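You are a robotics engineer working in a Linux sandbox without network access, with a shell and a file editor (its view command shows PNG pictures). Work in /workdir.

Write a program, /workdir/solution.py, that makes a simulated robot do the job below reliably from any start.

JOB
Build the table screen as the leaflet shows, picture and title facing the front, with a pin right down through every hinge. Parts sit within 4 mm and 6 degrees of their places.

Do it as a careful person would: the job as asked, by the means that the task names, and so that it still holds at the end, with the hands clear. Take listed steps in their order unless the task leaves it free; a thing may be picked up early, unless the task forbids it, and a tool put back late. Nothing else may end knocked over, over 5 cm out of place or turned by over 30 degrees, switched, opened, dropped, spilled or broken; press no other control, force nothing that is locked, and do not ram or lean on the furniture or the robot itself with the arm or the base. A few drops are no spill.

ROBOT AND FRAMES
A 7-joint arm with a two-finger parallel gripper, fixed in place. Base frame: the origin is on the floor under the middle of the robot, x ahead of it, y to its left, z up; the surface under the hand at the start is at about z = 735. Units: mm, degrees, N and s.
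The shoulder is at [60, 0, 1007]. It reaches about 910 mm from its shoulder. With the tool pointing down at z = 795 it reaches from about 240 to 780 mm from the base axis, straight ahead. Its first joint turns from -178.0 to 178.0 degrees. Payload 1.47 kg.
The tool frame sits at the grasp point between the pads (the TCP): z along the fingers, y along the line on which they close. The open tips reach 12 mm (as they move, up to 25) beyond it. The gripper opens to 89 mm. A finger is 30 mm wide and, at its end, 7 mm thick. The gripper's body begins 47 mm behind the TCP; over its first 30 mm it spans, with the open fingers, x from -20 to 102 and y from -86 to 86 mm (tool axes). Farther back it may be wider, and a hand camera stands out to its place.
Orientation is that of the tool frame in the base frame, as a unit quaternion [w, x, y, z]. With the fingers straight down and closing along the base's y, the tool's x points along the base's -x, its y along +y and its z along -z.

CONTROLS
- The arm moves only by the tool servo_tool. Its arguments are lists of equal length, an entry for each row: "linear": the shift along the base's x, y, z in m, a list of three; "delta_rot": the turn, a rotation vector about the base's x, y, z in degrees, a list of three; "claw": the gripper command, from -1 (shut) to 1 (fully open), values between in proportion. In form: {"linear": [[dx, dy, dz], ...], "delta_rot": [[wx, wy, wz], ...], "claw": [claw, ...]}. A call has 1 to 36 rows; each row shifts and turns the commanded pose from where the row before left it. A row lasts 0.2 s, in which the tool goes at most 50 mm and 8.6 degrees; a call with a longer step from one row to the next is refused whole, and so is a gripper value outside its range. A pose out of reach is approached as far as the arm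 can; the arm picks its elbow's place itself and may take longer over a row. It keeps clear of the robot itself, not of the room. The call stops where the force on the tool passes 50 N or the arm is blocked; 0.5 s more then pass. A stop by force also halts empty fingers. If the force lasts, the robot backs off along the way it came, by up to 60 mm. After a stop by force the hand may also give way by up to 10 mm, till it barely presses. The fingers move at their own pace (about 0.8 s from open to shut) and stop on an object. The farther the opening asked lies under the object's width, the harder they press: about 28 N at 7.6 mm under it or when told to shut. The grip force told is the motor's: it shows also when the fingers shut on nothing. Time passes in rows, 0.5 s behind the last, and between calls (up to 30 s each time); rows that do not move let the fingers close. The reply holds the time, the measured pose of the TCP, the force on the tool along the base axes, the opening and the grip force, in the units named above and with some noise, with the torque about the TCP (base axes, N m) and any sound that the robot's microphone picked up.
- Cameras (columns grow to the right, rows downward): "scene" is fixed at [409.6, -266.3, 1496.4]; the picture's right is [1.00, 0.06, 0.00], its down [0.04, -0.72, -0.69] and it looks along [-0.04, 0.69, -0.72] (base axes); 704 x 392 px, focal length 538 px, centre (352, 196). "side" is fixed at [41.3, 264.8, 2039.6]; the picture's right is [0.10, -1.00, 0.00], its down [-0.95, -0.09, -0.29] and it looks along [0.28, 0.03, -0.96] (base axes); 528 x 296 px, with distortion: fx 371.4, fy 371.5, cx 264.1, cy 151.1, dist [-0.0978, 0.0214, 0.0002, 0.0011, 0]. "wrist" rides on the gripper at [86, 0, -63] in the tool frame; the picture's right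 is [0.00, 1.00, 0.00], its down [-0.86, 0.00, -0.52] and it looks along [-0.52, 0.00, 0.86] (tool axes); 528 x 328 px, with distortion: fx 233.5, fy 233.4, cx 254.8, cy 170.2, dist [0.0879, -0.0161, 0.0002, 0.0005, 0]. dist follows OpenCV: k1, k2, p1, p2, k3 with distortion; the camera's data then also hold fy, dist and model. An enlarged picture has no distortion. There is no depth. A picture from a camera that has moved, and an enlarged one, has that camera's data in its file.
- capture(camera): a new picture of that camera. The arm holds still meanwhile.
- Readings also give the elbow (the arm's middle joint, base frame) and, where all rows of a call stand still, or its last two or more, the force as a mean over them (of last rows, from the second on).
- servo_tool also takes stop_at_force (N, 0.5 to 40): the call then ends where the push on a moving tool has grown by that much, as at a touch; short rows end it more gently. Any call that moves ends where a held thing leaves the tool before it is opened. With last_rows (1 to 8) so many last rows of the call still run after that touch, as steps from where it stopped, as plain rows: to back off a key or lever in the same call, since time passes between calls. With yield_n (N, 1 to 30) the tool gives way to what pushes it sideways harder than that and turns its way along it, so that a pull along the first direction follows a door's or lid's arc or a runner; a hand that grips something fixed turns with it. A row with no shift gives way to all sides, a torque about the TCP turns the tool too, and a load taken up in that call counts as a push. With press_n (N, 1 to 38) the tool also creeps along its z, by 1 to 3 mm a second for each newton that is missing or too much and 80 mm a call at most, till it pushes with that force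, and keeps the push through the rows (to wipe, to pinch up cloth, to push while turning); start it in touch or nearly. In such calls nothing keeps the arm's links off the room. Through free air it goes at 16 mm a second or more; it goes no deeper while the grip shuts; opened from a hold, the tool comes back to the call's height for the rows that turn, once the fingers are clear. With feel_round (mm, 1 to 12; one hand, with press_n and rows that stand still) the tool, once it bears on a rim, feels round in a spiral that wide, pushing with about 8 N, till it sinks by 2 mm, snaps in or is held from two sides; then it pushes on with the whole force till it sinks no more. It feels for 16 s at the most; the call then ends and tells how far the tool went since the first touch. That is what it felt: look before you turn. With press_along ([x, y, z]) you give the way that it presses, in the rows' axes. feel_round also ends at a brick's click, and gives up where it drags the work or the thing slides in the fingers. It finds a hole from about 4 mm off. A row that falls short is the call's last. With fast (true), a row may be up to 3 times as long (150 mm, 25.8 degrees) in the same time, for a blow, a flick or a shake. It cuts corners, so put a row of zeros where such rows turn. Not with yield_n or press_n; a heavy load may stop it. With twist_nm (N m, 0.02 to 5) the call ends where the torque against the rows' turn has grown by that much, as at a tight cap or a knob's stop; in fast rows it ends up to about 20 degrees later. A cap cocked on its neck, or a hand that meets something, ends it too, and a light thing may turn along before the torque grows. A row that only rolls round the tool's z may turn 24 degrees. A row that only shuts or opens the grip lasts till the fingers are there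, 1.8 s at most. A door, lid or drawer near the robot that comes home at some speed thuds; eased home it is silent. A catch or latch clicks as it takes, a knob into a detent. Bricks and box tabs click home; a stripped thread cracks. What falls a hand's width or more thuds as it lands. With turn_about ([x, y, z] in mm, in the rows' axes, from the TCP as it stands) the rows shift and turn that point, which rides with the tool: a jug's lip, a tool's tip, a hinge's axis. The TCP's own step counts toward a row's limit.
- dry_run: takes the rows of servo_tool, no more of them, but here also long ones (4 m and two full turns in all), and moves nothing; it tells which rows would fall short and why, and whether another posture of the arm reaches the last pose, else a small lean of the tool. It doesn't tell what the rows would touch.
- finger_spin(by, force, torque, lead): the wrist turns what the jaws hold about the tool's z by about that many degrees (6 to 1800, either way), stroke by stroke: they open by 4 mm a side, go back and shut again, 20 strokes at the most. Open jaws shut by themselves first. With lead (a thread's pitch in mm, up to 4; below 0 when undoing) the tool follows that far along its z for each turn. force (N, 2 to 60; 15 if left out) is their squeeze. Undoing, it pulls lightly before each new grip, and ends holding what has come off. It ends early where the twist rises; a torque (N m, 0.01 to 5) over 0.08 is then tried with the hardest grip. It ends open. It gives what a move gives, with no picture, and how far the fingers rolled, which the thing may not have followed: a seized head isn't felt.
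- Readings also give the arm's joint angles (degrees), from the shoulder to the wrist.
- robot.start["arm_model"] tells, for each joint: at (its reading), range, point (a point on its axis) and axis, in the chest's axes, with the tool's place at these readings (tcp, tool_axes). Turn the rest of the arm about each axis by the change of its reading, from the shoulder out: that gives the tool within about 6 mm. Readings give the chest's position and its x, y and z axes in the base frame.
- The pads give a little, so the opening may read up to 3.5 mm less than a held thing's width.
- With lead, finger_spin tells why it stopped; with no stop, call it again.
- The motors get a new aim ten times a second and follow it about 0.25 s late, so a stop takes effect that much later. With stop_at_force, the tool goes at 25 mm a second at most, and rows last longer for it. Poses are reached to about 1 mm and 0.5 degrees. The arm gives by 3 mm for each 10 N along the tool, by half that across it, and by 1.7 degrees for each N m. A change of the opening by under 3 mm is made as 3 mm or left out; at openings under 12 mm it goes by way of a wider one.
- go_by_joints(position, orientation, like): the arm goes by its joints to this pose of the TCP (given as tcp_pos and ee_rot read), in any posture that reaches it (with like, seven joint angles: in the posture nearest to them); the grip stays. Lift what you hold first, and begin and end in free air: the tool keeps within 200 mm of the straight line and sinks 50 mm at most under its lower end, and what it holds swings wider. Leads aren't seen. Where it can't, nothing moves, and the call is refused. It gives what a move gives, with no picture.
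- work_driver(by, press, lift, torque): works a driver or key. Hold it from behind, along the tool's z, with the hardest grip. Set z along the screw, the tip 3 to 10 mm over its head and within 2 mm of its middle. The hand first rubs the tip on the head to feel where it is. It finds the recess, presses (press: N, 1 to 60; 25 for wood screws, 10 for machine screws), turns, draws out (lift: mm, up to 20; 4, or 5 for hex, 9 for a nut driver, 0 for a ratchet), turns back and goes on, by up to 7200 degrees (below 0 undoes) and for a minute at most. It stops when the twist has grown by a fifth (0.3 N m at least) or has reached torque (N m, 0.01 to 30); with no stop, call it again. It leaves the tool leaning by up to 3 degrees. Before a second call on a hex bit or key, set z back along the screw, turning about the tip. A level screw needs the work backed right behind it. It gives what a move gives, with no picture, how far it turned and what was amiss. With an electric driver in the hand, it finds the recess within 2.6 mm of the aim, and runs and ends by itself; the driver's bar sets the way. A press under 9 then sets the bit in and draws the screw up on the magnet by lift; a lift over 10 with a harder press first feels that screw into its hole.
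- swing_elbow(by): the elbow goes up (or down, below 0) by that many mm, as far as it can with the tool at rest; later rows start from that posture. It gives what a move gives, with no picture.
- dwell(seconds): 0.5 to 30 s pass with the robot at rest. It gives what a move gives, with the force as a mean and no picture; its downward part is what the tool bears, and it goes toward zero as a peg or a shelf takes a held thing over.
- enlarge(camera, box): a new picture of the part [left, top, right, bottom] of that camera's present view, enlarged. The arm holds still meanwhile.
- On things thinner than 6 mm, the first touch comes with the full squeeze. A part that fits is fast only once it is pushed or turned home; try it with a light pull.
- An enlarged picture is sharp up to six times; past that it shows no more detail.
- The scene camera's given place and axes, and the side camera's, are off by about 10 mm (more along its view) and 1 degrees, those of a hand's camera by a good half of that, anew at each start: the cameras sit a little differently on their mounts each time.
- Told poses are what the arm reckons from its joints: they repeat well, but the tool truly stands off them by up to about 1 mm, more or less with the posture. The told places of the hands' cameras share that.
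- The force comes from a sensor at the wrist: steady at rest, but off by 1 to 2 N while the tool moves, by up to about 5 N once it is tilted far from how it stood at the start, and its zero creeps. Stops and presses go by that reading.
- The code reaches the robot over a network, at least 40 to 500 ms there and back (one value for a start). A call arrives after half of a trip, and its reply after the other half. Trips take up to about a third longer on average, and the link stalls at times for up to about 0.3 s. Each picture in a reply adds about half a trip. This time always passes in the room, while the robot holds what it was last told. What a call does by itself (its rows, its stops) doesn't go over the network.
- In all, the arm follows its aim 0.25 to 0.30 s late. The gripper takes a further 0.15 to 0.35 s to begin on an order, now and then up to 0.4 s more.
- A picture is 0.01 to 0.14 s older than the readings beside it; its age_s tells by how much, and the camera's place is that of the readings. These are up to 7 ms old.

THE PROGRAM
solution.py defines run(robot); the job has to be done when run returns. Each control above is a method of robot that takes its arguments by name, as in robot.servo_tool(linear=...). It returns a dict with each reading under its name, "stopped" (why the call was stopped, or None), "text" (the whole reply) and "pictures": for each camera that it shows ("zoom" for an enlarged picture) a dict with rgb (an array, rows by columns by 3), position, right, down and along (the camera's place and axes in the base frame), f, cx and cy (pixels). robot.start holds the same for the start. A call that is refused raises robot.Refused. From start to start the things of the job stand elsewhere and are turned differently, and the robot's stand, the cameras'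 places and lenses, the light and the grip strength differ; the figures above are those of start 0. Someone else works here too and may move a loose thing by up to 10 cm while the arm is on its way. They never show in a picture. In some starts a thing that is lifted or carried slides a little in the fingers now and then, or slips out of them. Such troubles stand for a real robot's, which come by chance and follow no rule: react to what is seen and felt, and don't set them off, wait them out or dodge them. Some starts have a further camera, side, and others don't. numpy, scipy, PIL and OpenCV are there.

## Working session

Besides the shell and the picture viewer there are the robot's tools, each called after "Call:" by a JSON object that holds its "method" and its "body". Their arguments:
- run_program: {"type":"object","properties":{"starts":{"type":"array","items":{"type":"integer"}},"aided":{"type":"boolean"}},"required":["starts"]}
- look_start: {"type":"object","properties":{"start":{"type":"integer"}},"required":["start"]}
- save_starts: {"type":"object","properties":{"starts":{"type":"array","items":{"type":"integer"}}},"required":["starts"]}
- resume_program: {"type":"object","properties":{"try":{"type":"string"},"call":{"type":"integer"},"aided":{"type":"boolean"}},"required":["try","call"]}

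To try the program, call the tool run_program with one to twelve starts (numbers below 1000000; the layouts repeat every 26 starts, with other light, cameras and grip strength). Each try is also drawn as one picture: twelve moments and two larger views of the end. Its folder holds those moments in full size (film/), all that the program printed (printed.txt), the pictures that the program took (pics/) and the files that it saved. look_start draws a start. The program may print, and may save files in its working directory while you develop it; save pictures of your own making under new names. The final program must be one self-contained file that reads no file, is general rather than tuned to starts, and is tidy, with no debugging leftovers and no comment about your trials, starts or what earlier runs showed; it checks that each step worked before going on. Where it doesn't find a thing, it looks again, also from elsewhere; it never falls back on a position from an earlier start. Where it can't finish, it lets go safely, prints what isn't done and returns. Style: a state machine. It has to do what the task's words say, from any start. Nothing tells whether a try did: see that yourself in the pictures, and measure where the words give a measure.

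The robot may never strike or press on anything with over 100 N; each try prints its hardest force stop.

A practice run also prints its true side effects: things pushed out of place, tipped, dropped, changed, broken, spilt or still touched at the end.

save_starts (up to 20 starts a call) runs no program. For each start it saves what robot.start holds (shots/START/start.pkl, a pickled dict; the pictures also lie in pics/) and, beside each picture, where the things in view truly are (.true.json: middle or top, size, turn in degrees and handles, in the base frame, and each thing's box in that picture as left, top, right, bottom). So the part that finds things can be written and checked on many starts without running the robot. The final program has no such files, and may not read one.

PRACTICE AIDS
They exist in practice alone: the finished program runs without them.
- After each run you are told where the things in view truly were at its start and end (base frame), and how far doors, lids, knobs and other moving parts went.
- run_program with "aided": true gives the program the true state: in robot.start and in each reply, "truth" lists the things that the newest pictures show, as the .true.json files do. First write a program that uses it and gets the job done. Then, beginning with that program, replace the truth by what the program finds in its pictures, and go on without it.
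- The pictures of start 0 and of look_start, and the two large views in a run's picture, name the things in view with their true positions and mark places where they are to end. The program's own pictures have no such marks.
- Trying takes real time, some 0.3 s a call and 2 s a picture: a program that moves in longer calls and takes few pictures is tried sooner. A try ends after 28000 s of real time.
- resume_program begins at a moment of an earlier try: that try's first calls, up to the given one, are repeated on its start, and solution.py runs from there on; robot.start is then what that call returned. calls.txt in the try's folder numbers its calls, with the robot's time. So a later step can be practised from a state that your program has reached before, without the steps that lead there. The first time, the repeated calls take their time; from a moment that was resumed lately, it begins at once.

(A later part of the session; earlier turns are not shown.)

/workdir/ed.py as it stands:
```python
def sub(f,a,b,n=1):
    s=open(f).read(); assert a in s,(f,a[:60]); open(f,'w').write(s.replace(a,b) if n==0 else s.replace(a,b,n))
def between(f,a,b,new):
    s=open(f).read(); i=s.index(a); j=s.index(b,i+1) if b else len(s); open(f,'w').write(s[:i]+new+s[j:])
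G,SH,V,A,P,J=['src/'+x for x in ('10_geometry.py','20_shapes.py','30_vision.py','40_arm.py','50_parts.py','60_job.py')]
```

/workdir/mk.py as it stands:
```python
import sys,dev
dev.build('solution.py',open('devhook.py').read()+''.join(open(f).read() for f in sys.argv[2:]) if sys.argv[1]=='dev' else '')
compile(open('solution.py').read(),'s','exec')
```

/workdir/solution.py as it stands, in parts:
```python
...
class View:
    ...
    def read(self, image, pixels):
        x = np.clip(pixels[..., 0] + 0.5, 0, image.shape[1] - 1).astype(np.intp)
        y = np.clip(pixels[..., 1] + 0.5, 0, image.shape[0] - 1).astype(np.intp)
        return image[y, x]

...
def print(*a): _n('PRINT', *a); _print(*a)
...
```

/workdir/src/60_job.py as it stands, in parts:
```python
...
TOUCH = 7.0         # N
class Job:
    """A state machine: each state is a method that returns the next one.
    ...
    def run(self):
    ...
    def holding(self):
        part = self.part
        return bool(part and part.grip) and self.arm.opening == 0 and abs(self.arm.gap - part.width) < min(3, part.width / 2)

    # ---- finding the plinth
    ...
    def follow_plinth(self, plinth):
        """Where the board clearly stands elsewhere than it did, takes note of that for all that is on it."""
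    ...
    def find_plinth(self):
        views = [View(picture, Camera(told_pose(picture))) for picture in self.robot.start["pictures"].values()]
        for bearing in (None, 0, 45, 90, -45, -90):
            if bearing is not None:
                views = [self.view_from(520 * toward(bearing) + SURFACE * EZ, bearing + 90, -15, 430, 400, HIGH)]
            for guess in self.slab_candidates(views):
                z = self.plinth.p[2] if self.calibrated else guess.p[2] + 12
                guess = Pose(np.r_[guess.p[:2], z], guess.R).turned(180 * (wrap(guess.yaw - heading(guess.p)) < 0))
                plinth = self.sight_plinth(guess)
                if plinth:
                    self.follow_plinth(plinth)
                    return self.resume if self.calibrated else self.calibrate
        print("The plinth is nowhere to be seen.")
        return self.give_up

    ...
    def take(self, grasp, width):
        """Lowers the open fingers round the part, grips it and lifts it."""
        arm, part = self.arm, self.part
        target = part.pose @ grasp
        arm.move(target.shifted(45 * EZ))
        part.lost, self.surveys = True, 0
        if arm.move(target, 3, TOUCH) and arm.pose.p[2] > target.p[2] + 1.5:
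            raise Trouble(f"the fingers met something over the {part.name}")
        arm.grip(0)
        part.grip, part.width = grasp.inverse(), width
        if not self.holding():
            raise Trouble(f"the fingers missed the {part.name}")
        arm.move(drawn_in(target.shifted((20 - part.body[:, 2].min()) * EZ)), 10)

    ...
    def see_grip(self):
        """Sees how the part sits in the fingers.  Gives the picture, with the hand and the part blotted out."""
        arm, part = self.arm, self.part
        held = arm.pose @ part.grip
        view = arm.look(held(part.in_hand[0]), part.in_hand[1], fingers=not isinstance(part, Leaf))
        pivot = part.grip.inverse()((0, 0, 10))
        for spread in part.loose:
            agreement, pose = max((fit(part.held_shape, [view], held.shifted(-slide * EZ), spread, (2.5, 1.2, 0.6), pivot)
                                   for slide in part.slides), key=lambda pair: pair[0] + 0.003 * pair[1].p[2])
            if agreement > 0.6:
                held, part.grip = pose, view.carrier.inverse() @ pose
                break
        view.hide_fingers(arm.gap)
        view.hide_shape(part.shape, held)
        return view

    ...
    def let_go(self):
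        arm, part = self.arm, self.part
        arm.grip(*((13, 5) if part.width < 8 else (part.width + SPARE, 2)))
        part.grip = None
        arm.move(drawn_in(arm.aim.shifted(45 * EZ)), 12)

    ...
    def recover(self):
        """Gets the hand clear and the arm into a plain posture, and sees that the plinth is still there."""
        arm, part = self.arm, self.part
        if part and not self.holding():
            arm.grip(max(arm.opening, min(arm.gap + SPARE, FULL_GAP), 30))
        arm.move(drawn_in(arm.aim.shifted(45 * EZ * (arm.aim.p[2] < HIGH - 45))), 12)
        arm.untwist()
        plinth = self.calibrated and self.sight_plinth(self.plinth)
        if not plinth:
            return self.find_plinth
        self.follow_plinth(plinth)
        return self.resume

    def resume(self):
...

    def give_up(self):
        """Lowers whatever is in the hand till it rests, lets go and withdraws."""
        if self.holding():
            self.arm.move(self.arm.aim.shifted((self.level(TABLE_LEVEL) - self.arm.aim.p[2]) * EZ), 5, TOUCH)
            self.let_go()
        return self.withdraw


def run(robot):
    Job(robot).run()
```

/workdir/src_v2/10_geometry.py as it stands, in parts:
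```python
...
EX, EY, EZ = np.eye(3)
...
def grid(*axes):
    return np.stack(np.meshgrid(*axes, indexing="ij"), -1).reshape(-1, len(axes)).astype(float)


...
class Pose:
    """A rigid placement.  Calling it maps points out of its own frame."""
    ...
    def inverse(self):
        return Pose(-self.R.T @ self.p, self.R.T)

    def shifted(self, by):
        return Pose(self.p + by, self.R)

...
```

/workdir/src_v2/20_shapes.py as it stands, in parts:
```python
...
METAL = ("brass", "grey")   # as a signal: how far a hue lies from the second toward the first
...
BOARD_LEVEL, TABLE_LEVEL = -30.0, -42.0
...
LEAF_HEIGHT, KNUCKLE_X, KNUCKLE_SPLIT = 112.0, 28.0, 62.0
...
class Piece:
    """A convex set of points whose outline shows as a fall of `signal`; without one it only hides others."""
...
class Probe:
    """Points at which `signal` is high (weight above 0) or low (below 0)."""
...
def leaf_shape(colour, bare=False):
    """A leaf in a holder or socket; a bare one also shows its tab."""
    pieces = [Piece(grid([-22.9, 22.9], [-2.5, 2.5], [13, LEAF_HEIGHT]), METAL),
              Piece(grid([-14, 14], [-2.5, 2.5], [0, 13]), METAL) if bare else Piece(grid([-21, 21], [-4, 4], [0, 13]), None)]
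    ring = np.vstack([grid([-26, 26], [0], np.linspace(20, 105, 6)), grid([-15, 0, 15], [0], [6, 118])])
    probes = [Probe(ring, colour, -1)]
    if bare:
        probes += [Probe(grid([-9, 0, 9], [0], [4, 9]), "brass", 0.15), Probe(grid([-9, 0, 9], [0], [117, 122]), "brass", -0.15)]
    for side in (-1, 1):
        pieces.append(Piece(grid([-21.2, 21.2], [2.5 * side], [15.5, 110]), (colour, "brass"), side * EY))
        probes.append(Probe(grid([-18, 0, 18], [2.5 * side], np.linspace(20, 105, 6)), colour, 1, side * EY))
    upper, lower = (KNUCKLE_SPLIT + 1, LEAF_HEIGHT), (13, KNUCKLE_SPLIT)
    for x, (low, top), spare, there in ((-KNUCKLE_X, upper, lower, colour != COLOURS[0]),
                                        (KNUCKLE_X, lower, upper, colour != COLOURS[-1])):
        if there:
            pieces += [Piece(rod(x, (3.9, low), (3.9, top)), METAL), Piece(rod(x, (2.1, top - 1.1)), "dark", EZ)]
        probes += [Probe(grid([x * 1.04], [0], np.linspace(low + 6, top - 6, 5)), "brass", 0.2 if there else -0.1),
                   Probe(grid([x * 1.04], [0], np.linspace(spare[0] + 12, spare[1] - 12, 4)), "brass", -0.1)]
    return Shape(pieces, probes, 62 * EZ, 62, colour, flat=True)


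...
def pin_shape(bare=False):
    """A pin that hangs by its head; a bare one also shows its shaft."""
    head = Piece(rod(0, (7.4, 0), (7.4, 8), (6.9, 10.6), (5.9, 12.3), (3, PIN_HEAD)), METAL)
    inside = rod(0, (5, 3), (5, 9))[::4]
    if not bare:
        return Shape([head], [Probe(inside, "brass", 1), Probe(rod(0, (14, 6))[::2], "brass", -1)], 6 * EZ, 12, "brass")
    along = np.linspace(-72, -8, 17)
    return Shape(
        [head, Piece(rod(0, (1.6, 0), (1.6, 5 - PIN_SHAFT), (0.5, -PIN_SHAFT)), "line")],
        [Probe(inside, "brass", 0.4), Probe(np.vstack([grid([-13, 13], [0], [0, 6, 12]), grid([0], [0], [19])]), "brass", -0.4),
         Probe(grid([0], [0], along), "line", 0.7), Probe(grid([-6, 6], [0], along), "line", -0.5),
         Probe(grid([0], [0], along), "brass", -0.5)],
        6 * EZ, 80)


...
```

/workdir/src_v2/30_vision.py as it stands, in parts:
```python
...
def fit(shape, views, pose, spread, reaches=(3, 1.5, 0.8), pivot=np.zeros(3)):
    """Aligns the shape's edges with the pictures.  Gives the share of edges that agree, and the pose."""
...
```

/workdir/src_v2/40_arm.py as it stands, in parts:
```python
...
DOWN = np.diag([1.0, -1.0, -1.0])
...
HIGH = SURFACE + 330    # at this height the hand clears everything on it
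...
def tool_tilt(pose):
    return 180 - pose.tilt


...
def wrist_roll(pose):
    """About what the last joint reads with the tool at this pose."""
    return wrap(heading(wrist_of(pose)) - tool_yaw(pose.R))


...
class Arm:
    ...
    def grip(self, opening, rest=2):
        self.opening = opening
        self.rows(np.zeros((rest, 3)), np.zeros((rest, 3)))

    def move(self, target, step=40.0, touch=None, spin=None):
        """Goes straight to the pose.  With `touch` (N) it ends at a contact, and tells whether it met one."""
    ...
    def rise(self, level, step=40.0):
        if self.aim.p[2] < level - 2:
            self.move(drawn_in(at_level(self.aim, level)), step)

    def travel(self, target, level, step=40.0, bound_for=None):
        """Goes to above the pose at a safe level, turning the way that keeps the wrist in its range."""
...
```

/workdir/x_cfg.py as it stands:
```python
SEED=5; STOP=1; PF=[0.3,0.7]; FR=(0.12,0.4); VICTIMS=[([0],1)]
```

```bash
cd /workdir && cat > e14.py <<'EOF'
from ed import *
sub(J,'''        if not plinth:
            return self.find_plinth
        self.follow_plinth(plinth)
        return self.resume
''','''        if plinth:
            self.follow_plinth(plinth)
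        return self.resume if plinth or self.holding() else self.find_plinth    # a held part may hide the plinth
''')
between(J,"    def give_up(self):","def run(robot)",'''    def give_up(self):
        """Lowers whatever is in the hand onto bare board till it rests, lets go and withdraws."""
        if self.holding():
            spot = self.plinth @ Pose((120, -100, BOARD_LEVEL), DOWN)
            self.arm.travel(spot, HIGH, 25)
            self.arm.move(spot, 5, TOUCH)
            self.let_go()
        return self.withdraw


''')
EOF
python3 e14.py; cat > x_give.py <<'EOF'

_carry0 = Job.carry
def _carry(self):
    if self.part.name.startswith(GIVE):
        self.arm.rise(self.carry_level); return self.give_up
    return _carry0(self)
Job.carry = _carry
GIVE = 'blue'
EOF
python3 mk.py dev x_give.py
```

```text
(no output)
```

Call:
{"method": "run_program", "body": {"starts": [91], "aided": true}}

```text
start 91: the program ran to its end; ended at 163 s after 73 calls; force stops 0; side effects: none; picture: runs/031_start91/film.png
truly, at the start (base frame, mm): purple screen leaf middle [493.0, 130.0, 803.0], turned -45.0 degrees; blue screen leaf middle [139.0, 603.0, 803.0], turned -45.0 degrees; teal screen leaf middle [610.0, 133.0, 803.0], turned -45.0 degrees; green screen leaf middle [263.0, 607.0, 803.0], turned -45.0 degrees; orange screen leaf middle [136.0, 486.0, 803.0], turned -45.0 degrees; red screen leaf middle [606.0, 263.0, 803.0], turned -45.0 degrees; hinge pin middle [197.0, 392.0, 797.0], turned -45.0 degrees; hinge pin middle [224.0, 366.0, 797.0], turned -45.0 degrees; hinge pin middle [251.0, 339.0, 797.0], turned -45.0 degrees; hinge pin middle [278.0, 312.0, 797.0], turned -45.0 degrees; hinge pin middle [305.0, 285.0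, 797.0], turned -45.0 degrees; title plate middle [390.0, 211.0, 759.0], turned -45.0 degrees; screen board middle [380.0, 377.0, 782.0], turned -45.0 degrees; slate plinth middle [419.0, 416.0, 762.0], turned -45.0 degrees
truly, at the end (base frame, mm): purple screen leaf middle [339.0, 510.0, 821.0], turned -70.0 degrees; blue screen leaf middle [433.0, 261.0, 803.0], turned -45.0 degrees; teal screen leaf middle [610.0, 133.0, 803.0], turned -45.0 degrees; green screen leaf middle [263.0, 607.0, 803.0], turned -45.0 degrees; orange screen leaf middle [136.0, 486.0, 803.0], turned -45.0 degrees; red screen leaf middle [606.0, 263.0, 803.0], turned -45.0 degrees; hinge pin middle [197.0, 392.0, 797.0], turned -45.0 degrees; hinge pin middle [224.0, 366.0, 797.0], turned -45.0 degrees; hinge pin middle [251.0, 339.0, 797.0], turned -45.0 degrees; hinge pin middle [278.0, 312.0, 797.0], turned -45.0 degrees; hinge pin middle [305.0, 285.0, 797.0], turned -45.0 degrees; title plate middle [390.0, 211.0, 759.0], turned -45.0 degrees; slate plinth middle [419.0, 416.0, 762.0], turned -45.0 degrees; screen board middle [380.0, 377.0, 782.0], turned -45.0 degrees
Not done: blue leaf, teal leaf, green leaf, orange leaf, red leaf, pin 1, pin 2, pin 3, pin 4, pin 5, title plate
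```

```bash
cd /workdir && python3 mk.py dev x_fall.py x_cfg.py
```

```text
(no output)
```

Call:
{"method": "run_program", "body": {"starts": [89], "aided": true}}

```text
start 89: the program ran to its end; ended at 442 s after 191 calls; force stops 0; side effects: none; picture: runs/032_start89/film.png
truly, at the start (base frame, mm): purple screen leaf middle [599.0, 165.0, 803.0], turned -45.0 degrees; blue screen leaf middle [245.0, 639.0, 803.0], turned -45.0 degrees; teal screen leaf middle [716.0, 168.0, 803.0], turned -45.0 degrees; green screen leaf middle [369.0, 642.0, 803.0], turned -45.0 degrees; orange screen leaf middle [242.0, 522.0, 803.0], turned -45.0 degrees; red screen leaf middle [712.0, 299.0, 803.0], turned -45.0 degrees; hinge pin middle [303.0, 428.0, 797.0], turned -45.0 degrees; hinge pin middle [330.0, 401.0, 797.0], turned -45.0 degrees; hinge pin middle [357.0, 374.0, 797.0], turned -45.0 degrees; hinge pin middle [384.0, 347.0, 797.0], turned -45.0 degrees; hinge pin middle [411.0, 320.0, 797.0], turned -45.0 degrees; title plate middle [496.0, 246.0, 759.0], turned -45.0 degrees
truly, at the end (base frame, mm): purple screen leaf middle [445.0, 545.0, 821.0], turned -70.0 degrees; blue screen leaf middle [245.0, 639.0, 803.0], turned -45.0 degrees; teal screen leaf middle [716.0, 168.0, 803.0], turned -45.0 degrees; green screen leaf middle [369.0, 642.0, 803.0], turned -45.0 degrees; orange screen leaf middle [242.0, 522.0, 803.0], turned -45.0 degrees; red screen leaf middle [712.0, 299.0, 803.0], turned -45.0 degrees; hinge pin middle [303.0, 428.0, 797.0], turned -45.0 degrees; hinge pin middle [330.0, 401.0, 797.0], turned -45.0 degrees; hinge pin middle [357.0, 374.0, 797.0], turned -45.0 degrees; hinge pin middle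 [384.0, 347.0, 797.0], turned -45.0 degrees; hinge pin middle [411.0, 320.0, 797.0], turned -45.0 degrees; title plate middle [496.0, 246.0, 759.0], turned -45.0 degrees; slate plinth middle [525.0, 451.0, 762.0], turned -45.0 degrees; screen board middle [486.0, 412.0, 782.0], turned -45.0 degrees; screen leaflet middle [719.0, 614.0, 868.0], turned -43.0 degrees
carry: dropped
Not done: blue leaf, teal leaf, green leaf, orange leaf, red leaf, pin 1, pin 2, pin 3, pin 4, pin 5, title plate
```

```bash
cd /workdir && cp src/*.py src_v2/ && python3 mk.py final && wc -l solution.py && awk 'length>120 {print FILENAME": "FNR": "length": "$0}' src/*.py; python3 - <<'EOF'
import ast,re,collections
s=open('/workdir/solution.py').read(); t=ast.parse(s)
words=collections.Counter(re.findall(r'[A-Za-z_]\w*',s))
for n in ast.walk(t):
    if isinstance(n,(ast.FunctionDef,ast.ClassDef)) and words[n.name]<2: print('unused def',n.name)
    if isinstance(n,ast.Name) and isinstance(n.ctx,ast.Store) and words[n.id]<2: print('unused name',n.id)
    if isinstance(n,ast.Attribute) and isinstance(n.ctx,ast.Store) and words[n.attr]<2: print('unused attr',n.attr)
    if isinstance(n,ast.FunctionDef):
        st={x.id for x in ast.walk(n) if isinstance(x,ast.Name) and isinstance(x.ctx,ast.Store)}|{a.arg for a in n.args.args}
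        ld={x.id for x in ast.walk(n) if isinstance(x,ast.Name) and isinstance(x.ctx,ast.Load)}
        if st-ld-{'_','self'}: print('unused local',n.name,st-ld-{'_','self'})
EOF
grep -n "open(\|truth\|import " solution.py
```

```text
1477 solution.py
src/20_shapes.py: 81: 126:               Piece(grid([-14, 14], [-2.5, 2.5], [0, 13]), METAL) if bare else Piece(grid([-21, 21], [-4, 4], [0, 13]), None)]
src/20_shapes.py: 85: 129:         probes += [Probe(grid([-9, 0, 9], [0], [4, 9]), "brass", 0.15), Probe(grid([-9, 0, 9], [0], [117, 122]), "brass", -0.15)]
src/20_shapes.py: 122: 128:         [Probe(inside, "brass", 0.4), Probe(np.vstack([grid([-13, 13], [0], [0, 6, 12]), grid([0], [0], [19])]), "brass", -0.4),
src/30_vision.py: 86: 124:                 self.maps[signal] = cv2.GaussianBlur(np.clip(abs(np.log(self.rgb / ground)).max(-1) / 0.2, 0, 1), (0, 0), 1)
src/40_arm.py: 156: 123:         centre = np.clip(q[:2] / max(q[2], 1) * self.lens["f"] + (self.lens["cx"], self.lens["cy"]), half, 2 * size - half)
src/50_parts.py: 58: 123:         self.pinches = [((-left / 2, 0, 78), 90, 45.8 + left), ((0, 0, 88), 0, 6.4), ((-left / 2, 0, 98), 90, 45.8 + left),
src/50_parts.py: 59: 125:                         ((right / 2, 0, 45), 90, 45.8 + right), ((right / 2, 0, 24), 90, 45.8 + right), ((0, 0, 36), 0, 6.4)]
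src/55_righting.py: 49: 124:         """(grasp, width, cost) of each way to take the part at this pose, with as much of the pads as there is room for."""
src/55_righting.py: 74: 126:                         berths.append(((tool_tilt(tool) / 10) ** 2 + (wrist_roll(tool) / 100) ** 4 + short / 3, place, short))
src/60_job.py: 60: 125:         return bool(part and part.grip) and self.arm.opening == 0 and abs(self.arm.gap - part.width) < min(3, part.width / 2)
src/60_job.py: 280: 122:             agreement, pose = max((fit(part.held_shape, [view], held.shifted(-slide * EZ), spread, (2.5, 1.2, 0.6), pivot)
src/60_job.py: 342: 124:         views = [self.view_from(place(shape.middle), place.yaw + sight, 0, 230, shape.radius + 20) for sight in part.sights]
unused def __call__
unused def __matmul__
7:from dataclasses import dataclass
9:import cv2
10:import numpy as np
11:from scipy.optimize import least_squares
12:from scipy.spatial.transform import Rotation
```

```bash
cd /workdir && cat > e15.py <<'EOF'
from ed import *
R='src/55_righting.py'
sub(SH,'''    pieces = [Piece(grid([-22.9, 22.9], [-2.5, 2.5], [13, LEAF_HEIGHT]), METAL),
              Piece(grid([-14, 14], [-2.5, 2.5], [0, 13]), METAL) if bare else Piece(grid([-21, 21], [-4, 4], [0, 13]), None)]
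''','''    tab, cover = Piece(grid([-14, 14], [-2.5, 2.5], [0, 13]), METAL), Piece(grid([-21, 21], [-4, 4], [0, 13]), None)
    pieces = [Piece(grid([-22.9, 22.9], [-2.5, 2.5], [13, LEAF_HEIGHT]), METAL), tab if bare else cover]
''')
sub(SH,'''"brass", 0.15), Probe(grid([-9, 0, 9], [0], [117''','''"brass", 0.15),
                   Probe(grid([-9, 0, 9], [0], [117''')
sub(SH,'''    along = np.linspace(-72, -8, 17)
''','''    along = np.linspace(-72, -8, 17)
    outside = np.vstack([grid([-13, 13], [0], [0, 6, 12]), grid([0], [0], [19])])
''')
sub(SH,'''Probe(np.vstack([grid([-13, 13], [0], [0, 6, 12]), grid([0], [0], [19])]), "brass", -0.4),''','''Probe(outside, "brass", -0.4),''')
sub(V,'''                self.maps[signal] = cv2.GaussianBlur(np.clip(abs(np.log(self.rgb / ground)).max(-1) / 0.2, 0, 1), (0, 0), 1)
''','''                contrast = abs(np.log(self.rgb / ground)).max(-1)
                self.maps[signal] = cv2.GaussianBlur(np.clip(contrast / 0.2, 0, 1), (0, 0), 1)
''')
sub(A,'''        centre = np.clip(q[:2] / max(q[2], 1) * self.lens["f"] + (self.lens["cx"], self.lens["cy"]), half, 2 * size - half)
''','''        pixel = q[:2] / max(q[2], 1) * self.lens["f"] + (self.lens["cx"], self.lens["cy"])
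        centre = np.clip(pixel, half, 2 * size - half)
''')
sub(P,'''        self.pinches = [((-left / 2, 0, 78), 90, 45.8 + left), ((0, 0, 88), 0, 6.4), ((-left / 2, 0, 98), 90, 45.8 + left),
                        ((right / 2, 0, 45), 90, 45.8 + right), ((right / 2, 0, 24), 90, 45.8 + right), ((0, 0, 36), 0, 6.4)]
''','''        self.pinches = [((-left / 2, 0, 78), 90, 45.8 + left), ((0, 0, 88), 0, 6.4),
                        ((-left / 2, 0, 98), 90, 45.8 + left), ((right / 2, 0, 45), 90, 45.8 + right),
                        ((right / 2, 0, 24), 90, 45.8 + right), ((0, 0, 36), 0, 6.4)]
''')
sub(R,'''"""(grasp, width, cost) of each way to take the part at this pose, with as much of the pads as there is room for."""''','''"""(grasp, width, cost) of each way to take the part at this pose, as deep as there is room for."""''')
sub(R,'''                        berths.append(((tool_tilt(tool) / 10) ** 2 + (wrist_roll(tool) / 100) ** 4 + short / 3, place, short))
''','''                        strain = (tool_tilt(tool) / 10) ** 2 + (wrist_roll(tool) / 100) ** 4
                        berths.append((strain + short / 3, place, short))
''')
sub(J,'''        part = self.part
        return bool(part and part.grip) and self.arm.opening == 0 and abs(self.arm.gap - part.width) < min(3, part.width / 2)
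''','''        arm, part = self.arm, self.part
        return bool(part and part.grip) and arm.opening == 0 and abs(arm.gap - part.width) < min(3, part.width / 2)
''')
sub(J,'''        pivot = part.grip.inverse()((0, 0, 10))
        for spread in part.loose:
            agreement, pose = max((fit(part.held_shape, [view], held.shifted(-slide * EZ), spread, (2.5, 1.2, 0.6), pivot)
                                   for slide in part.slides), key=lambda pair: pair[0] + 0.003 * pair[1].p[2])
''','''        pivot, starts = part.grip.inverse()((0, 0, 10)), [held.shifted(-slide * EZ) for slide in part.slides]
        for spread in part.loose:
            fits = [fit(part.held_shape, [view], start, spread, (2.5, 1.2, 0.6), pivot) for start in starts]
            agreement, pose = max(fits, key=lambda pair: pair[0] + 0.003 * pair[1].p[2])
''')
sub(J,'''place.yaw + sight, 0, 230, shape.radius + 20) for sight in part.sights]''','''place.yaw + sight, 0, 230, shape.radius + 20)
                 for sight in part.sights]''')
EOF
python3 e15.py && awk 'length>120 {print FILENAME": "FNR": "length}' src/*.py; python3 mk.py dev && cp src/*.py src_v2/
```

```text
(no output)
```

Call:
{"method": "run_program", "body": {"starts": [92,93,104,106,108,109,112,114,115,116], "aided": true}}

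```text
start 92: the program ran to its end; ended at 634 s after 309 calls; force stops 0; side effects: none; picture: runs/033_start92/film.png
truly, at the start (base frame, mm): purple screen leaf middle [634.0, 59.0, 803.0], turned -45.0 degrees; blue screen leaf middle [281.0, 532.0, 803.0], turned -45.0 degrees; teal screen leaf middle [751.0, 62.0, 803.0], turned -45.0 degrees; green screen leaf middle [404.0, 536.0, 803.0], turned -45.0 degrees; orange screen leaf middle [277.0, 416.0, 803.0], turned -45.0 degrees; red screen leaf middle [748.0, 193.0, 803.0], turned -45.0 degrees; hinge pin middle [339.0, 322.0, 797.0], turned -45.0 degrees; hinge pin middle [366.0, 295.0, 797.0], turned -45.0 degrees; hinge pin middle [392.0, 268.0, 797.0], turned -45.0 degrees; hinge pin middle [419.0, 241.0, 797.0], turned -45.0 degrees; hinge pin middle [446.0, 214.0, 797.0], turned -45.0 degrees; title plate middle [532.0, 140.0, 759.0], turned -45.0 degrees; screen board middle [521.0, 306.0, 782.0], turned -45.0 degrees; slate plinth middle [560.0, 345.0, 762.0], turned -45.0 degrees
truly, at the end (base frame, mm): purple screen leaf middle [481.0, 439.0, 821.0], turned -69.0 degrees; blue screen leaf middle [515.0, 407.0, 821.0], turned -20.0 degrees; teal screen leaf middle [551.0, 372.0, 821.0], turned -70.0 degrees; green screen leaf middle [587.0, 336.0, 821.0], turned -19.0 degrees; orange screen leaf middle [623.0, 300.0, 821.0], turned -70.0 degrees; red screen leaf middle [654.0, 266.0, 821.0], turned -20.0 degrees; hinge pin middle [632.0, 274.0, 845.0], turned -45.0 degrees; hinge pin middle [613.0, 326.0, 845.0], turned -44.0 degrees; hinge pin middle [541.0, 397.0, 845.0], turned -30.0 degrees; hinge pin middle [561.0, 345.0, 845.0], turned -44.0 degrees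; hinge pin middle [489.0, 417.0, 845.0], turned -44.0 degrees; title plate middle [537.0, 322.0, 777.0], turned -45.0 degrees; slate plinth middle [560.0, 345.0, 762.0], turned -45.0 degrees; screen board middle [521.0, 306.0, 782.0], turned -45.0 degrees; screen leaflet middle [649.0, 579.0, 868.0], turned -48.0 degrees
The screen is built.

start 93: the program ran to its end; ended at 675 s after 309 calls; force stops 0; side effects: none; picture: runs/033_start93/film.png
truly, at the start (base frame, mm): purple screen leaf middle [599.0, 165.0, 803.0], turned -45.0 degrees; blue screen leaf middle [245.0, 639.0, 803.0], turned -45.0 degrees; teal screen leaf middle [716.0, 168.0, 803.0], turned -45.0 degrees; green screen leaf middle [369.0, 642.0, 803.0], turned -45.0 degrees; orange screen leaf middle [242.0, 522.0, 803.0], turned -45.0 degrees; red screen leaf middle [712.0, 299.0, 803.0], turned -45.0 degrees; hinge pin middle [303.0, 428.0, 797.0], turned -45.0 degrees; hinge pin middle [330.0, 401.0, 797.0], turned -45.0 degrees; hinge pin middle [357.0, 374.0, 797.0], turned -45.0 degrees; hinge pin middle [384.0, 347.0, 797.0], turned -45.0 degrees; hinge pin middle [411.0, 320.0, 797.0], turned -45.0 degrees; title plate middle [496.0, 246.0, 759.0], turned -45.0 degrees
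truly, at the end (base frame, mm): purple screen leaf middle [445.0, 545.0, 821.0], turned -69.0 degrees; blue screen leaf middle [480.0, 513.0, 821.0], turned -19.0 degrees; teal screen leaf middle [515.0, 478.0, 821.0], turned -70.0 degrees; green screen leaf middle [551.0, 442.0, 821.0], turned -20.0 degrees; orange screen leaf middle [587.0, 406.0, 821.0], turned -71.0 degrees; red screen leaf middle [618.0, 371.0, 821.0], turned -20.0 degrees; hinge pin middle [453.0, 522.0, 845.0], turned -44.0 degrees; hinge pin middle [578.0, 431.0, 845.0], turned -45.0 degrees; hinge pin middle [597.0, 379.0, 845.0], turned -45.0 degrees; hinge pin middle [525.0, 452.0, 845.0], turned -45.0 degrees; hinge pin middle [506.0, 504.0, 845.0], turned -43.0 degrees; title plate middle [502.0, 428.0, 777.0], turned -45.0 degrees; slate plinth middle [525.0, 451.0, 762.0], turned -45.0 degrees; screen board middle [486.0, 412.0, 782.0], turned -45.0 degrees; screen leaflet middle [707.0, 639.0, 868.0], turned -42.0 degrees
The screen is built.

start 104: the program ran to its end; ended at 789 s after 318 calls; force stops 0; side effects: none; picture: runs/033_start104/film.png
truly, at the start (base frame, mm): purple screen leaf middle [563.0, 130.0, 803.0], turned -45.0 degrees; blue screen leaf middle [210.0, 603.0, 803.0], turned -45.0 degrees; teal screen leaf middle [680.0, 133.0, 803.0], turned -45.0 degrees; green screen leaf middle [334.0, 607.0, 803.0], turned -45.0 degrees; orange screen leaf middle [206.0, 486.0, 803.0], turned -45.0 degrees; red screen leaf middle [677.0, 263.0, 803.0], turned -45.0 degrees; hinge pin middle [268.0, 392.0, 797.0], turned -45.0 degrees; hinge pin middle [295.0, 366.0, 797.0], turned -45.0 degrees; hinge pin middle [322.0, 339.0, 797.0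], turned -45.0 degrees; hinge pin middle [349.0, 312.0, 797.0], turned -45.0 degrees; hinge pin middle [375.0, 285.0, 797.0], turned -45.0 degrees; title plate middle [461.0, 211.0, 759.0], turned -45.0 degrees; screen board middle [450.0, 377.0, 782.0], turned -45.0 degrees; slate plinth middle [489.0, 416.0, 762.0], turned -45.0 degrees
truly, at the end (base frame, mm): purple screen leaf middle [410.0, 510.0, 821.0], turned -70.0 degrees; blue screen leaf middle [444.0, 478.0, 821.0], turned -20.0 degrees; teal screen leaf middle [480.0, 442.0, 821.0], turned -70.0 degrees; green screen leaf middle [516.0, 406.0, 821.0], turned -19.0 degrees; orange screen leaf middle [552.0, 370.0, 821.0], turned -70.0 degrees; red screen leaf middle [584.0, 336.0, 821.0], turned -21.0 degrees; hinge pin middle [471.0, 469.0, 845.0], turned -43.0 degrees; hinge pin middle [562.0, 345.0, 845.0], turned -45.0 degrees; hinge pin middle [419.0, 487.0, 845.0], turned -45.0 degrees; hinge pin middle [490.0, 415.0, 845.0], turned -45.0 degrees; hinge pin middle [543.0, 397.0, 845.0], turned -45.0 degrees; title plate middle [466.0, 392.0, 777.0], turned -45.0 degrees; slate plinth middle [489.0, 416.0, 762.0], turned -45.0 degrees; screen board middle [450.0, 377.0, 782.0], turned -45.0 degrees; screen leaflet middle [665.0, 590.0, 868.0], turned -50.0 degrees; yellow duster middle [891.0, 335.0, 751.0], its own corners [[929.0, 336.0, 736.0], [923.0, 408.0, 744.0], [906.0, 375.0, 762.0], [895.0, 215.0, 736.0]], 30% lying open
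The screen is built.

start 106: the program ran to its end; ended at 646 s after 311 calls; force stops 0; side effects: none; picture: runs/033_start106/film.png
truly, at the start (base frame, mm): purple screen leaf middle [563.0, 130.0, 803.0], turned -45.0 degrees; blue screen leaf middle [210.0, 603.0, 803.0], turned -45.0 degrees; teal screen leaf middle [680.0, 133.0, 803.0], turned -45.0 degrees; green screen leaf middle [334.0, 607.0, 803.0], turned -45.0 degrees; orange screen leaf middle [206.0, 486.0, 803.0], turned -45.0 degrees; red screen leaf middle [677.0, 263.0, 803.0], turned -45.0 degrees; hinge pin middle [268.0, 392.0, 797.0], turned -45.0 degrees; hinge pin middle [295.0, 366.0, 797.0], turned -45.0 degrees; hinge pin middle [322.0, 339.0, 797.0], turned -45.0 degrees; hinge pin middle [349.0, 312.0, 797.0], turned -45.0 degrees; hinge pin middle [375.0, 285.0, 797.0], turned -45.0 degrees; title plate middle [461.0, 211.0, 759.0], turned -45.0 degrees
truly, at the end (base frame, mm): purple screen leaf middle [410.0, 510.0, 821.0], turned -70.0 degrees; blue screen leaf middle [444.0, 478.0, 821.0], turned -20.0 degrees; teal screen leaf middle [480.0, 442.0, 821.0], turned -70.0 degrees; green screen leaf middle [516.0, 406.0, 821.0], turned -19.0 degrees; orange screen leaf middle [552.0, 370.0, 821.0], turned -69.0 degrees; red screen leaf middle [584.0, 336.0, 821.0], turned -20.0 degrees; hinge pin middle [471.0, 468.0, 845.0], turned -45.0 degrees; hinge pin middle [562.0, 344.0, 845.0], turned -45.0 degrees; hinge pin middle [418.0, 487.0, 845.0], turned -45.0 degrees; hinge pin middle [542.0, 396.0, 845.0], turned -45.0 degrees; hinge pin middle [490.0, 415.0, 845.0], turned -45.0 degrees; title plate middle [466.0, 392.0, 777.0], turned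 -45.0 degrees; slate plinth middle [489.0, 416.0, 762.0], turned -45.0 degrees; screen board middle [450.0, 377.0, 782.0], turned -45.0 degrees; screen leaflet middle [645.0, 620.0, 868.0], turned -52.0 degrees; yellow duster middle [891.0, 335.0, 751.0], its own corners [[929.0, 336.0, 736.0], [923.0, 408.0, 744.0], [906.0, 375.0, 762.0], [895.0, 215.0, 736.0]], 30% lying open
The screen is built.

start 108: the program ran to its end; ended at 656 s after 307 calls; force stops 0; side effects: none; picture: runs/033_start108/film.png
truly, at the start (base frame, mm): purple screen leaf middle [599.0, 94.0, 803.0], turned -45.0 degrees; blue screen leaf middle [245.0, 568.0, 803.0], turned -45.0 degrees; teal screen leaf middle [716.0, 98.0, 803.0], turned -45.0 degrees; green screen leaf middle [369.0, 571.0, 803.0], turned -45.0 degrees; orange screen leaf middle [242.0, 451.0, 803.0], turned -45.0 degrees; red screen leaf middle [712.0, 228.0, 803.0], turned -45.0 degrees; hinge pin middle [303.0, 357.0, 797.0], turned -45.0 degrees; hinge pin middle [330.0, 330.0, 797.0], turned -45.0 degrees; hinge pin middle [357.0, 303.0, 797.0], turned -45.0 degrees; hinge pin middle [384.0, 276.0, 797.0], turned -45.0 degrees; hinge pin middle [411.0, 250.0, 797.0], turned -45.0 degrees; title plate middle [496.0, 175.0, 759.0], turned -45.0 degrees; screen board middle [486.0, 342.0, 782.0], turned -45.0 degrees; slate plinth middle [525.0, 380.0, 762.0], turned -45.0 degrees
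truly, at the end (base frame, mm): purple screen leaf middle [445.0, 474.0, 821.0], turned -70.0 degrees; blue screen leaf middle [480.0, 443.0, 821.0], turned -19.0 degrees; teal screen leaf middle [515.0, 407.0, 821.0], turned -70.0 degrees; green screen leaf middle [551.0, 371.0, 821.0], turned -20.0 degrees; orange screen leaf middle [587.0, 335.0, 821.0], turned -70.0 degrees; red screen leaf middle [619.0, 301.0, 821.0], turned -20.0 degrees; hinge pin middle [454.0, 452.0, 845.0], turned -44.0 degrees; hinge pin middle [578.0, 361.0, 845.0], turned -45.0 degrees; hinge pin middle [506.0, 433.0, 845.0], turned -44.0 degrees; hinge pin middle [525.0, 380.0, 845.0], turned -44.0 degrees; hinge pin middle [597.0, 309.0, 845.0], turned -46.0 degrees; title plate middle [502.0, 357.0, 777.0], turned -45.0 degrees; slate plinth middle [525.0, 380.0, 762.0], turned -45.0 degrees; screen board middle [486.0, 342.0, 782.0], turned -45.0 degrees; screen leaflet middle [688.0, 557.0, 868.0], turned -40.0 degrees
The screen is built.

start 109: the program ran to its end; ended at 660 s after 312 calls; force stops 0; side effects: none; picture: runs/033_start109/film.png
truly, at the start (base frame, mm): purple screen leaf middle [599.0, 165.0, 803.0], turned -45.0 degrees; blue screen leaf middle [245.0, 639.0, 803.0], turned -45.0 degrees; teal screen leaf middle [716.0, 168.0, 803.0], turned -45.0 degrees; green screen leaf middle [369.0, 642.0, 803.0], turned -45.0 degrees; orange screen leaf middle [242.0, 522.0, 803.0], turned -45.0 degrees; red screen leaf middle [712.0, 299.0, 803.0], turned -45.0 degrees; hinge pin middle [303.0, 428.0, 797.0], turned -45.0 degrees; hinge pin middle [330.0, 401.0, 797.0], turned -45.0 degrees; hinge pin middle [357.0, 374.0, 797.0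], turned -45.0 degrees; hinge pin middle [384.0, 347.0, 797.0], turned -45.0 degrees; hinge pin middle [411.0, 320.0, 797.0], turned -45.0 degrees; title plate middle [496.0, 246.0, 759.0], turned -45.0 degrees
truly, at the end (base frame, mm): purple screen leaf middle [445.0, 545.0, 821.0], turned -69.0 degrees; blue screen leaf middle [479.0, 514.0, 821.0], turned -20.0 degrees; teal screen leaf middle [515.0, 477.0, 821.0], turned -69.0 degrees; green screen leaf middle [551.0, 441.0, 821.0], turned -20.0 degrees; orange screen leaf middle [587.0, 405.0, 821.0], turned -70.0 degrees; red screen leaf middle [619.0, 371.0, 821.0], turned -20.0 degrees; hinge pin middle [454.0, 523.0, 845.0], turned -45.0 degrees; hinge pin middle [597.0, 379.0, 845.0], turned -45.0 degrees; hinge pin middle [505.0, 504.0, 845.0], turned -44.0 degrees; hinge pin middle [577.0, 431.0, 845.0], turned -45.0 degrees; hinge pin middle [525.0, 451.0, 845.0], turned -44.0 degrees; title plate middle [501.0, 427.0, 777.0], turned -45.0 degrees; slate plinth middle [525.0, 451.0, 762.0], turned -45.0 degrees; screen board middle [486.0, 412.0, 782.0], turned -45.0 degrees; screen leaflet middle [673.0, 640.0, 868.0], turned -42.0 degrees
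The screen is built.

start 112: the program ran to its end; ended at 657 s after 311 calls; force stops 0; side effects: none; picture: runs/033_start112/film.png
truly, at the start (base frame, mm): purple screen leaf middle [599.0, 94.0, 803.0], turned -45.0 degrees; blue screen leaf middle [245.0, 568.0, 803.0], turned -45.0 degrees; teal screen leaf middle [716.0, 98.0, 803.0], turned -45.0 degrees; green screen leaf middle [369.0, 571.0, 803.0], turned -45.0 degrees; orange screen leaf middle [242.0, 451.0, 803.0], turned -45.0 degrees; red screen leaf middle [712.0, 228.0, 803.0], turned -45.0 degrees; hinge pin middle [303.0, 357.0, 797.0], turned -45.0 degrees; hinge pin middle [330.0, 330.0, 797.0], turned -45.0 degrees; hinge pin middle [357.0, 303.0, 797.0], turned -45.0 degrees; hinge pin middle [384.0, 276.0, 797.0], turned -45.0 degrees; hinge pin middle [411.0, 250.0, 797.0], turned -45.0 degrees; title plate middle [496.0, 175.0, 759.0], turned -45.0 degrees; screen board middle [486.0, 342.0, 782.0], turned -45.0 degrees; slate plinth middle [525.0, 380.0, 762.0], turned -45.0 degrees
truly, at the end (base frame, mm): purple screen leaf middle [445.0, 474.0, 821.0], turned -70.0 degrees; blue screen leaf middle [480.0, 443.0, 821.0], turned -20.0 degrees; teal screen leaf middle [515.0, 407.0, 821.0], turned -70.0 degrees; green screen leaf middle [551.0, 371.0, 821.0], turned -20.0 degrees; orange screen leaf middle [587.0, 335.0, 821.0], turned -70.0 degrees; red screen leaf middle [619.0, 301.0, 821.0], turned -20.0 degrees; hinge pin middle [454.0, 452.0, 845.0], turned -44.0 degrees; hinge pin middle [598.0, 309.0, 845.0], turned -45.0 degrees; hinge pin middle [578.0, 362.0, 845.0], turned -44.0 degrees; hinge pin middle [525.0, 380.0, 845.0],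 turned -45.0 degrees; hinge pin middle [506.0, 434.0, 845.0], turned -44.0 degrees; title plate middle [501.0, 357.0, 777.0], turned -45.0 degrees; slate plinth middle [525.0, 380.0, 762.0], turned -45.0 degrees; screen board middle [486.0, 342.0, 782.0], turned -45.0 degrees; screen leaflet middle [693.0, 558.0, 868.0], turned -50.0 degrees
The screen is built.

start 114: the program ran to its end; ended at 786 s after 347 calls; force stops 0; side effects: none; picture: runs/033_start114/film.png
truly, at the start (base frame, mm): purple screen leaf middle [528.0, 94.0, 803.0], turned -45.0 degrees; blue screen leaf middle [175.0, 568.0, 803.0], turned -45.0 degrees; teal screen leaf middle [645.0, 98.0, 803.0], turned -45.0 degrees; green screen leaf middle [298.0, 571.0, 803.0], turned -45.0 degrees; orange screen leaf middle [171.0, 451.0, 803.0], turned -45.0 degrees; red screen leaf middle [642.0, 228.0, 803.0], turned -45.0 degrees; hinge pin middle [233.0, 357.0, 797.0], turned -45.0 degrees; hinge pin middle [260.0, 330.0, 797.0], turned -45.0 degrees; hinge pin middle [286.0, 303.0, 797.0], turned -45.0 degrees; hinge pin middle [313.0, 276.0, 797.0], turned -45.0 degrees; hinge pin middle [340.0, 250.0, 797.0], turned -45.0 degrees; title plate middle [426.0, 175.0, 759.0], turned -45.0 degrees; screen board middle [415.0, 342.0, 782.0], turned -45.0 degrees; slate plinth middle [454.0, 380.0, 762.0], turned -45.0 degrees
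truly, at the end (base frame, mm): purple screen leaf middle [374.0, 474.0, 821.0], turned -69.0 degrees; blue screen leaf middle [409.0, 443.0, 821.0], turned -20.0 degrees; teal screen leaf middle [445.0, 407.0, 821.0], turned -70.0 degrees; green screen leaf middle [480.0, 371.0, 821.0], turned -20.0 degrees; orange screen leaf middle [517.0, 335.0, 821.0], turned -70.0 degrees; red screen leaf middle [548.0, 301.0, 821.0], turned -20.0 degrees; hinge pin middle [454.0, 380.0, 845.0], turned -45.0 degrees; hinge pin middle [527.0, 309.0, 845.0], turned -45.0 degrees; hinge pin middle [507.0, 362.0, 845.0], turned -44.0 degrees; hinge pin middle [435.0, 433.0, 845.0], turned -52.0 degrees; hinge pin middle [383.0, 452.0, 845.0], turned -29.0 degrees; title plate middle [431.0, 357.0, 777.0], turned -45.0 degrees; slate plinth middle [454.0, 380.0, 762.0], turned -45.0 degrees; screen leaflet middle [648.0, 546.0, 868.0], turned -37.0 degrees; screen board middle [415.0, 342.0, 782.0], turned -45.0 degrees; yellow duster middle [856.0, 300.0, 751.0], its own corners [[894.0, 301.0, 736.0], [888.0, 373.0, 744.0], [871.0, 340.0, 762.0], [860.0, 180.0, 736.0]], 30% lying open
carry: stopped in row 6: the held thing left the tool; the commanded pose is now the measured one
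The screen is built.

start 115: the program ran to its end; ended at 691 s after 314 calls; force stops 0; side effects: none; picture: runs/033_start115/film.png
truly, at the start (base frame, mm): purple screen leaf middle [599.0, 165.0, 803.0], turned -45.0 degrees; blue screen leaf middle [245.0, 639.0, 803.0], turned -45.0 degrees; teal screen leaf middle [716.0, 168.0, 803.0], turned -45.0 degrees; green screen leaf middle [369.0, 642.0, 803.0], turned -45.0 degrees; orange screen leaf middle [242.0, 522.0, 803.0], turned -45.0 degrees; red screen leaf middle [712.0, 299.0, 803.0], turned -45.0 degrees; hinge pin middle [303.0, 428.0, 797.0], turned -45.0 degrees; hinge pin middle [330.0, 401.0, 797.0], turned -45.0 degrees; hinge pin middle [357.0, 374.0, 797.0], turned -45.0 degrees; hinge pin middle [384.0, 347.0, 797.0], turned -45.0 degrees; hinge pin middle [411.0, 320.0, 797.0], turned -45.0 degrees; title plate middle [496.0, 246.0, 759.0], turned -45.0 degrees
truly, at the end (base frame, mm): purple screen leaf middle [445.0, 545.0, 821.0], turned -69.0 degrees; blue screen leaf middle [480.0, 514.0, 821.0], turned -20.0 degrees; teal screen leaf middle [516.0, 478.0, 821.0], turned -70.0 degrees; green screen leaf middle [551.0, 442.0, 821.0], turned -20.0 degrees; orange screen leaf middle [587.0, 406.0, 821.0], turned -69.0 degrees; red screen leaf middle [619.0, 372.0, 821.0], turned -20.0 degrees; hinge pin middle [454.0, 523.0, 845.0], turned -45.0 degrees; hinge pin middle [525.0, 452.0, 845.0], turned -44.0 degrees; hinge pin middle [597.0, 380.0, 845.0], turned -45.0 degrees; hinge pin middle [506.0, 504.0, 845.0], turned -43.0 degrees; hinge pin middle [577.0, 432.0, 845.0], turned -45.0 degrees; title plate middle [501.0, 428.0, 777.0], turned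 -45.0 degrees; slate plinth middle [525.0, 451.0, 762.0], turned -45.0 degrees; screen board middle [486.0, 412.0, 782.0], turned -45.0 degrees; screen leaflet middle [719.0, 614.0, 868.0], turned -43.0 degrees
The screen is built.

start 116: the program ran to its end; ended at 700 s after 310 calls; force stops 0; side effects: none; picture: runs/033_start116/film.png
truly, at the start (base frame, mm): purple screen leaf middle [563.0, 130.0, 803.0], turned -45.0 degrees; blue screen leaf middle [210.0, 603.0, 803.0], turned -45.0 degrees; teal screen leaf middle [680.0, 133.0, 803.0], turned -45.0 degrees; green screen leaf middle [334.0, 607.0, 803.0], turned -45.0 degrees; orange screen leaf middle [206.0, 486.0, 803.0], turned -45.0 degrees; red screen leaf middle [677.0, 263.0, 803.0], turned -45.0 degrees; hinge pin middle [268.0, 392.0, 797.0], turned -45.0 degrees; hinge pin middle [295.0, 366.0, 797.0], turned -45.0 degrees; hinge pin middle [322.0, 339.0, 797.0], turned -45.0 degrees; hinge pin middle [349.0, 312.0, 797.0], turned -45.0 degrees; hinge pin middle [375.0, 285.0, 797.0], turned -45.0 degrees; title plate middle [461.0, 211.0, 759.0], turned -45.0 degrees
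truly, at the end (base frame, mm): purple screen leaf middle [410.0, 510.0, 821.0], turned -70.0 degrees; blue screen leaf middle [444.0, 478.0, 821.0], turned -19.0 degrees; teal screen leaf middle [480.0, 443.0, 821.0], turned -70.0 degrees; green screen leaf middle [516.0, 407.0, 821.0], turned -20.0 degrees; orange screen leaf middle [552.0, 371.0, 821.0], turned -70.0 degrees; red screen leaf middle [583.0, 336.0, 821.0], turned -20.0 degrees; hinge pin middle [490.0, 417.0, 845.0], turned -44.0 degrees; hinge pin middle [562.0, 344.0, 845.0], turned -46.0 degrees; hinge pin middle [543.0, 397.0, 845.0], turned -44.0 degrees; hinge pin middle [470.0, 469.0, 845.0], turned -44.0 degrees; hinge pin middle [418.0, 487.0, 845.0], turned -51.0 degrees; title plate middle [466.0, 393.0, 777.0], turned -45.0 degrees; slate plinth middle [489.0, 416.0, 762.0], turned -45.0 degrees; screen board middle [450.0, 377.0, 782.0], turned -45.0 degrees; screen leaflet middle [637.0, 626.0, 868.0], turned -39.0 degrees; yellow duster middle [891.0, 335.0, 751.0], its own corners [[929.0, 336.0, 736.0], [923.0, 408.0, 744.0], [906.0, 375.0, 762.0], [895.0, 215.0, 736.0]], 30% lying open
The screen is built.
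```

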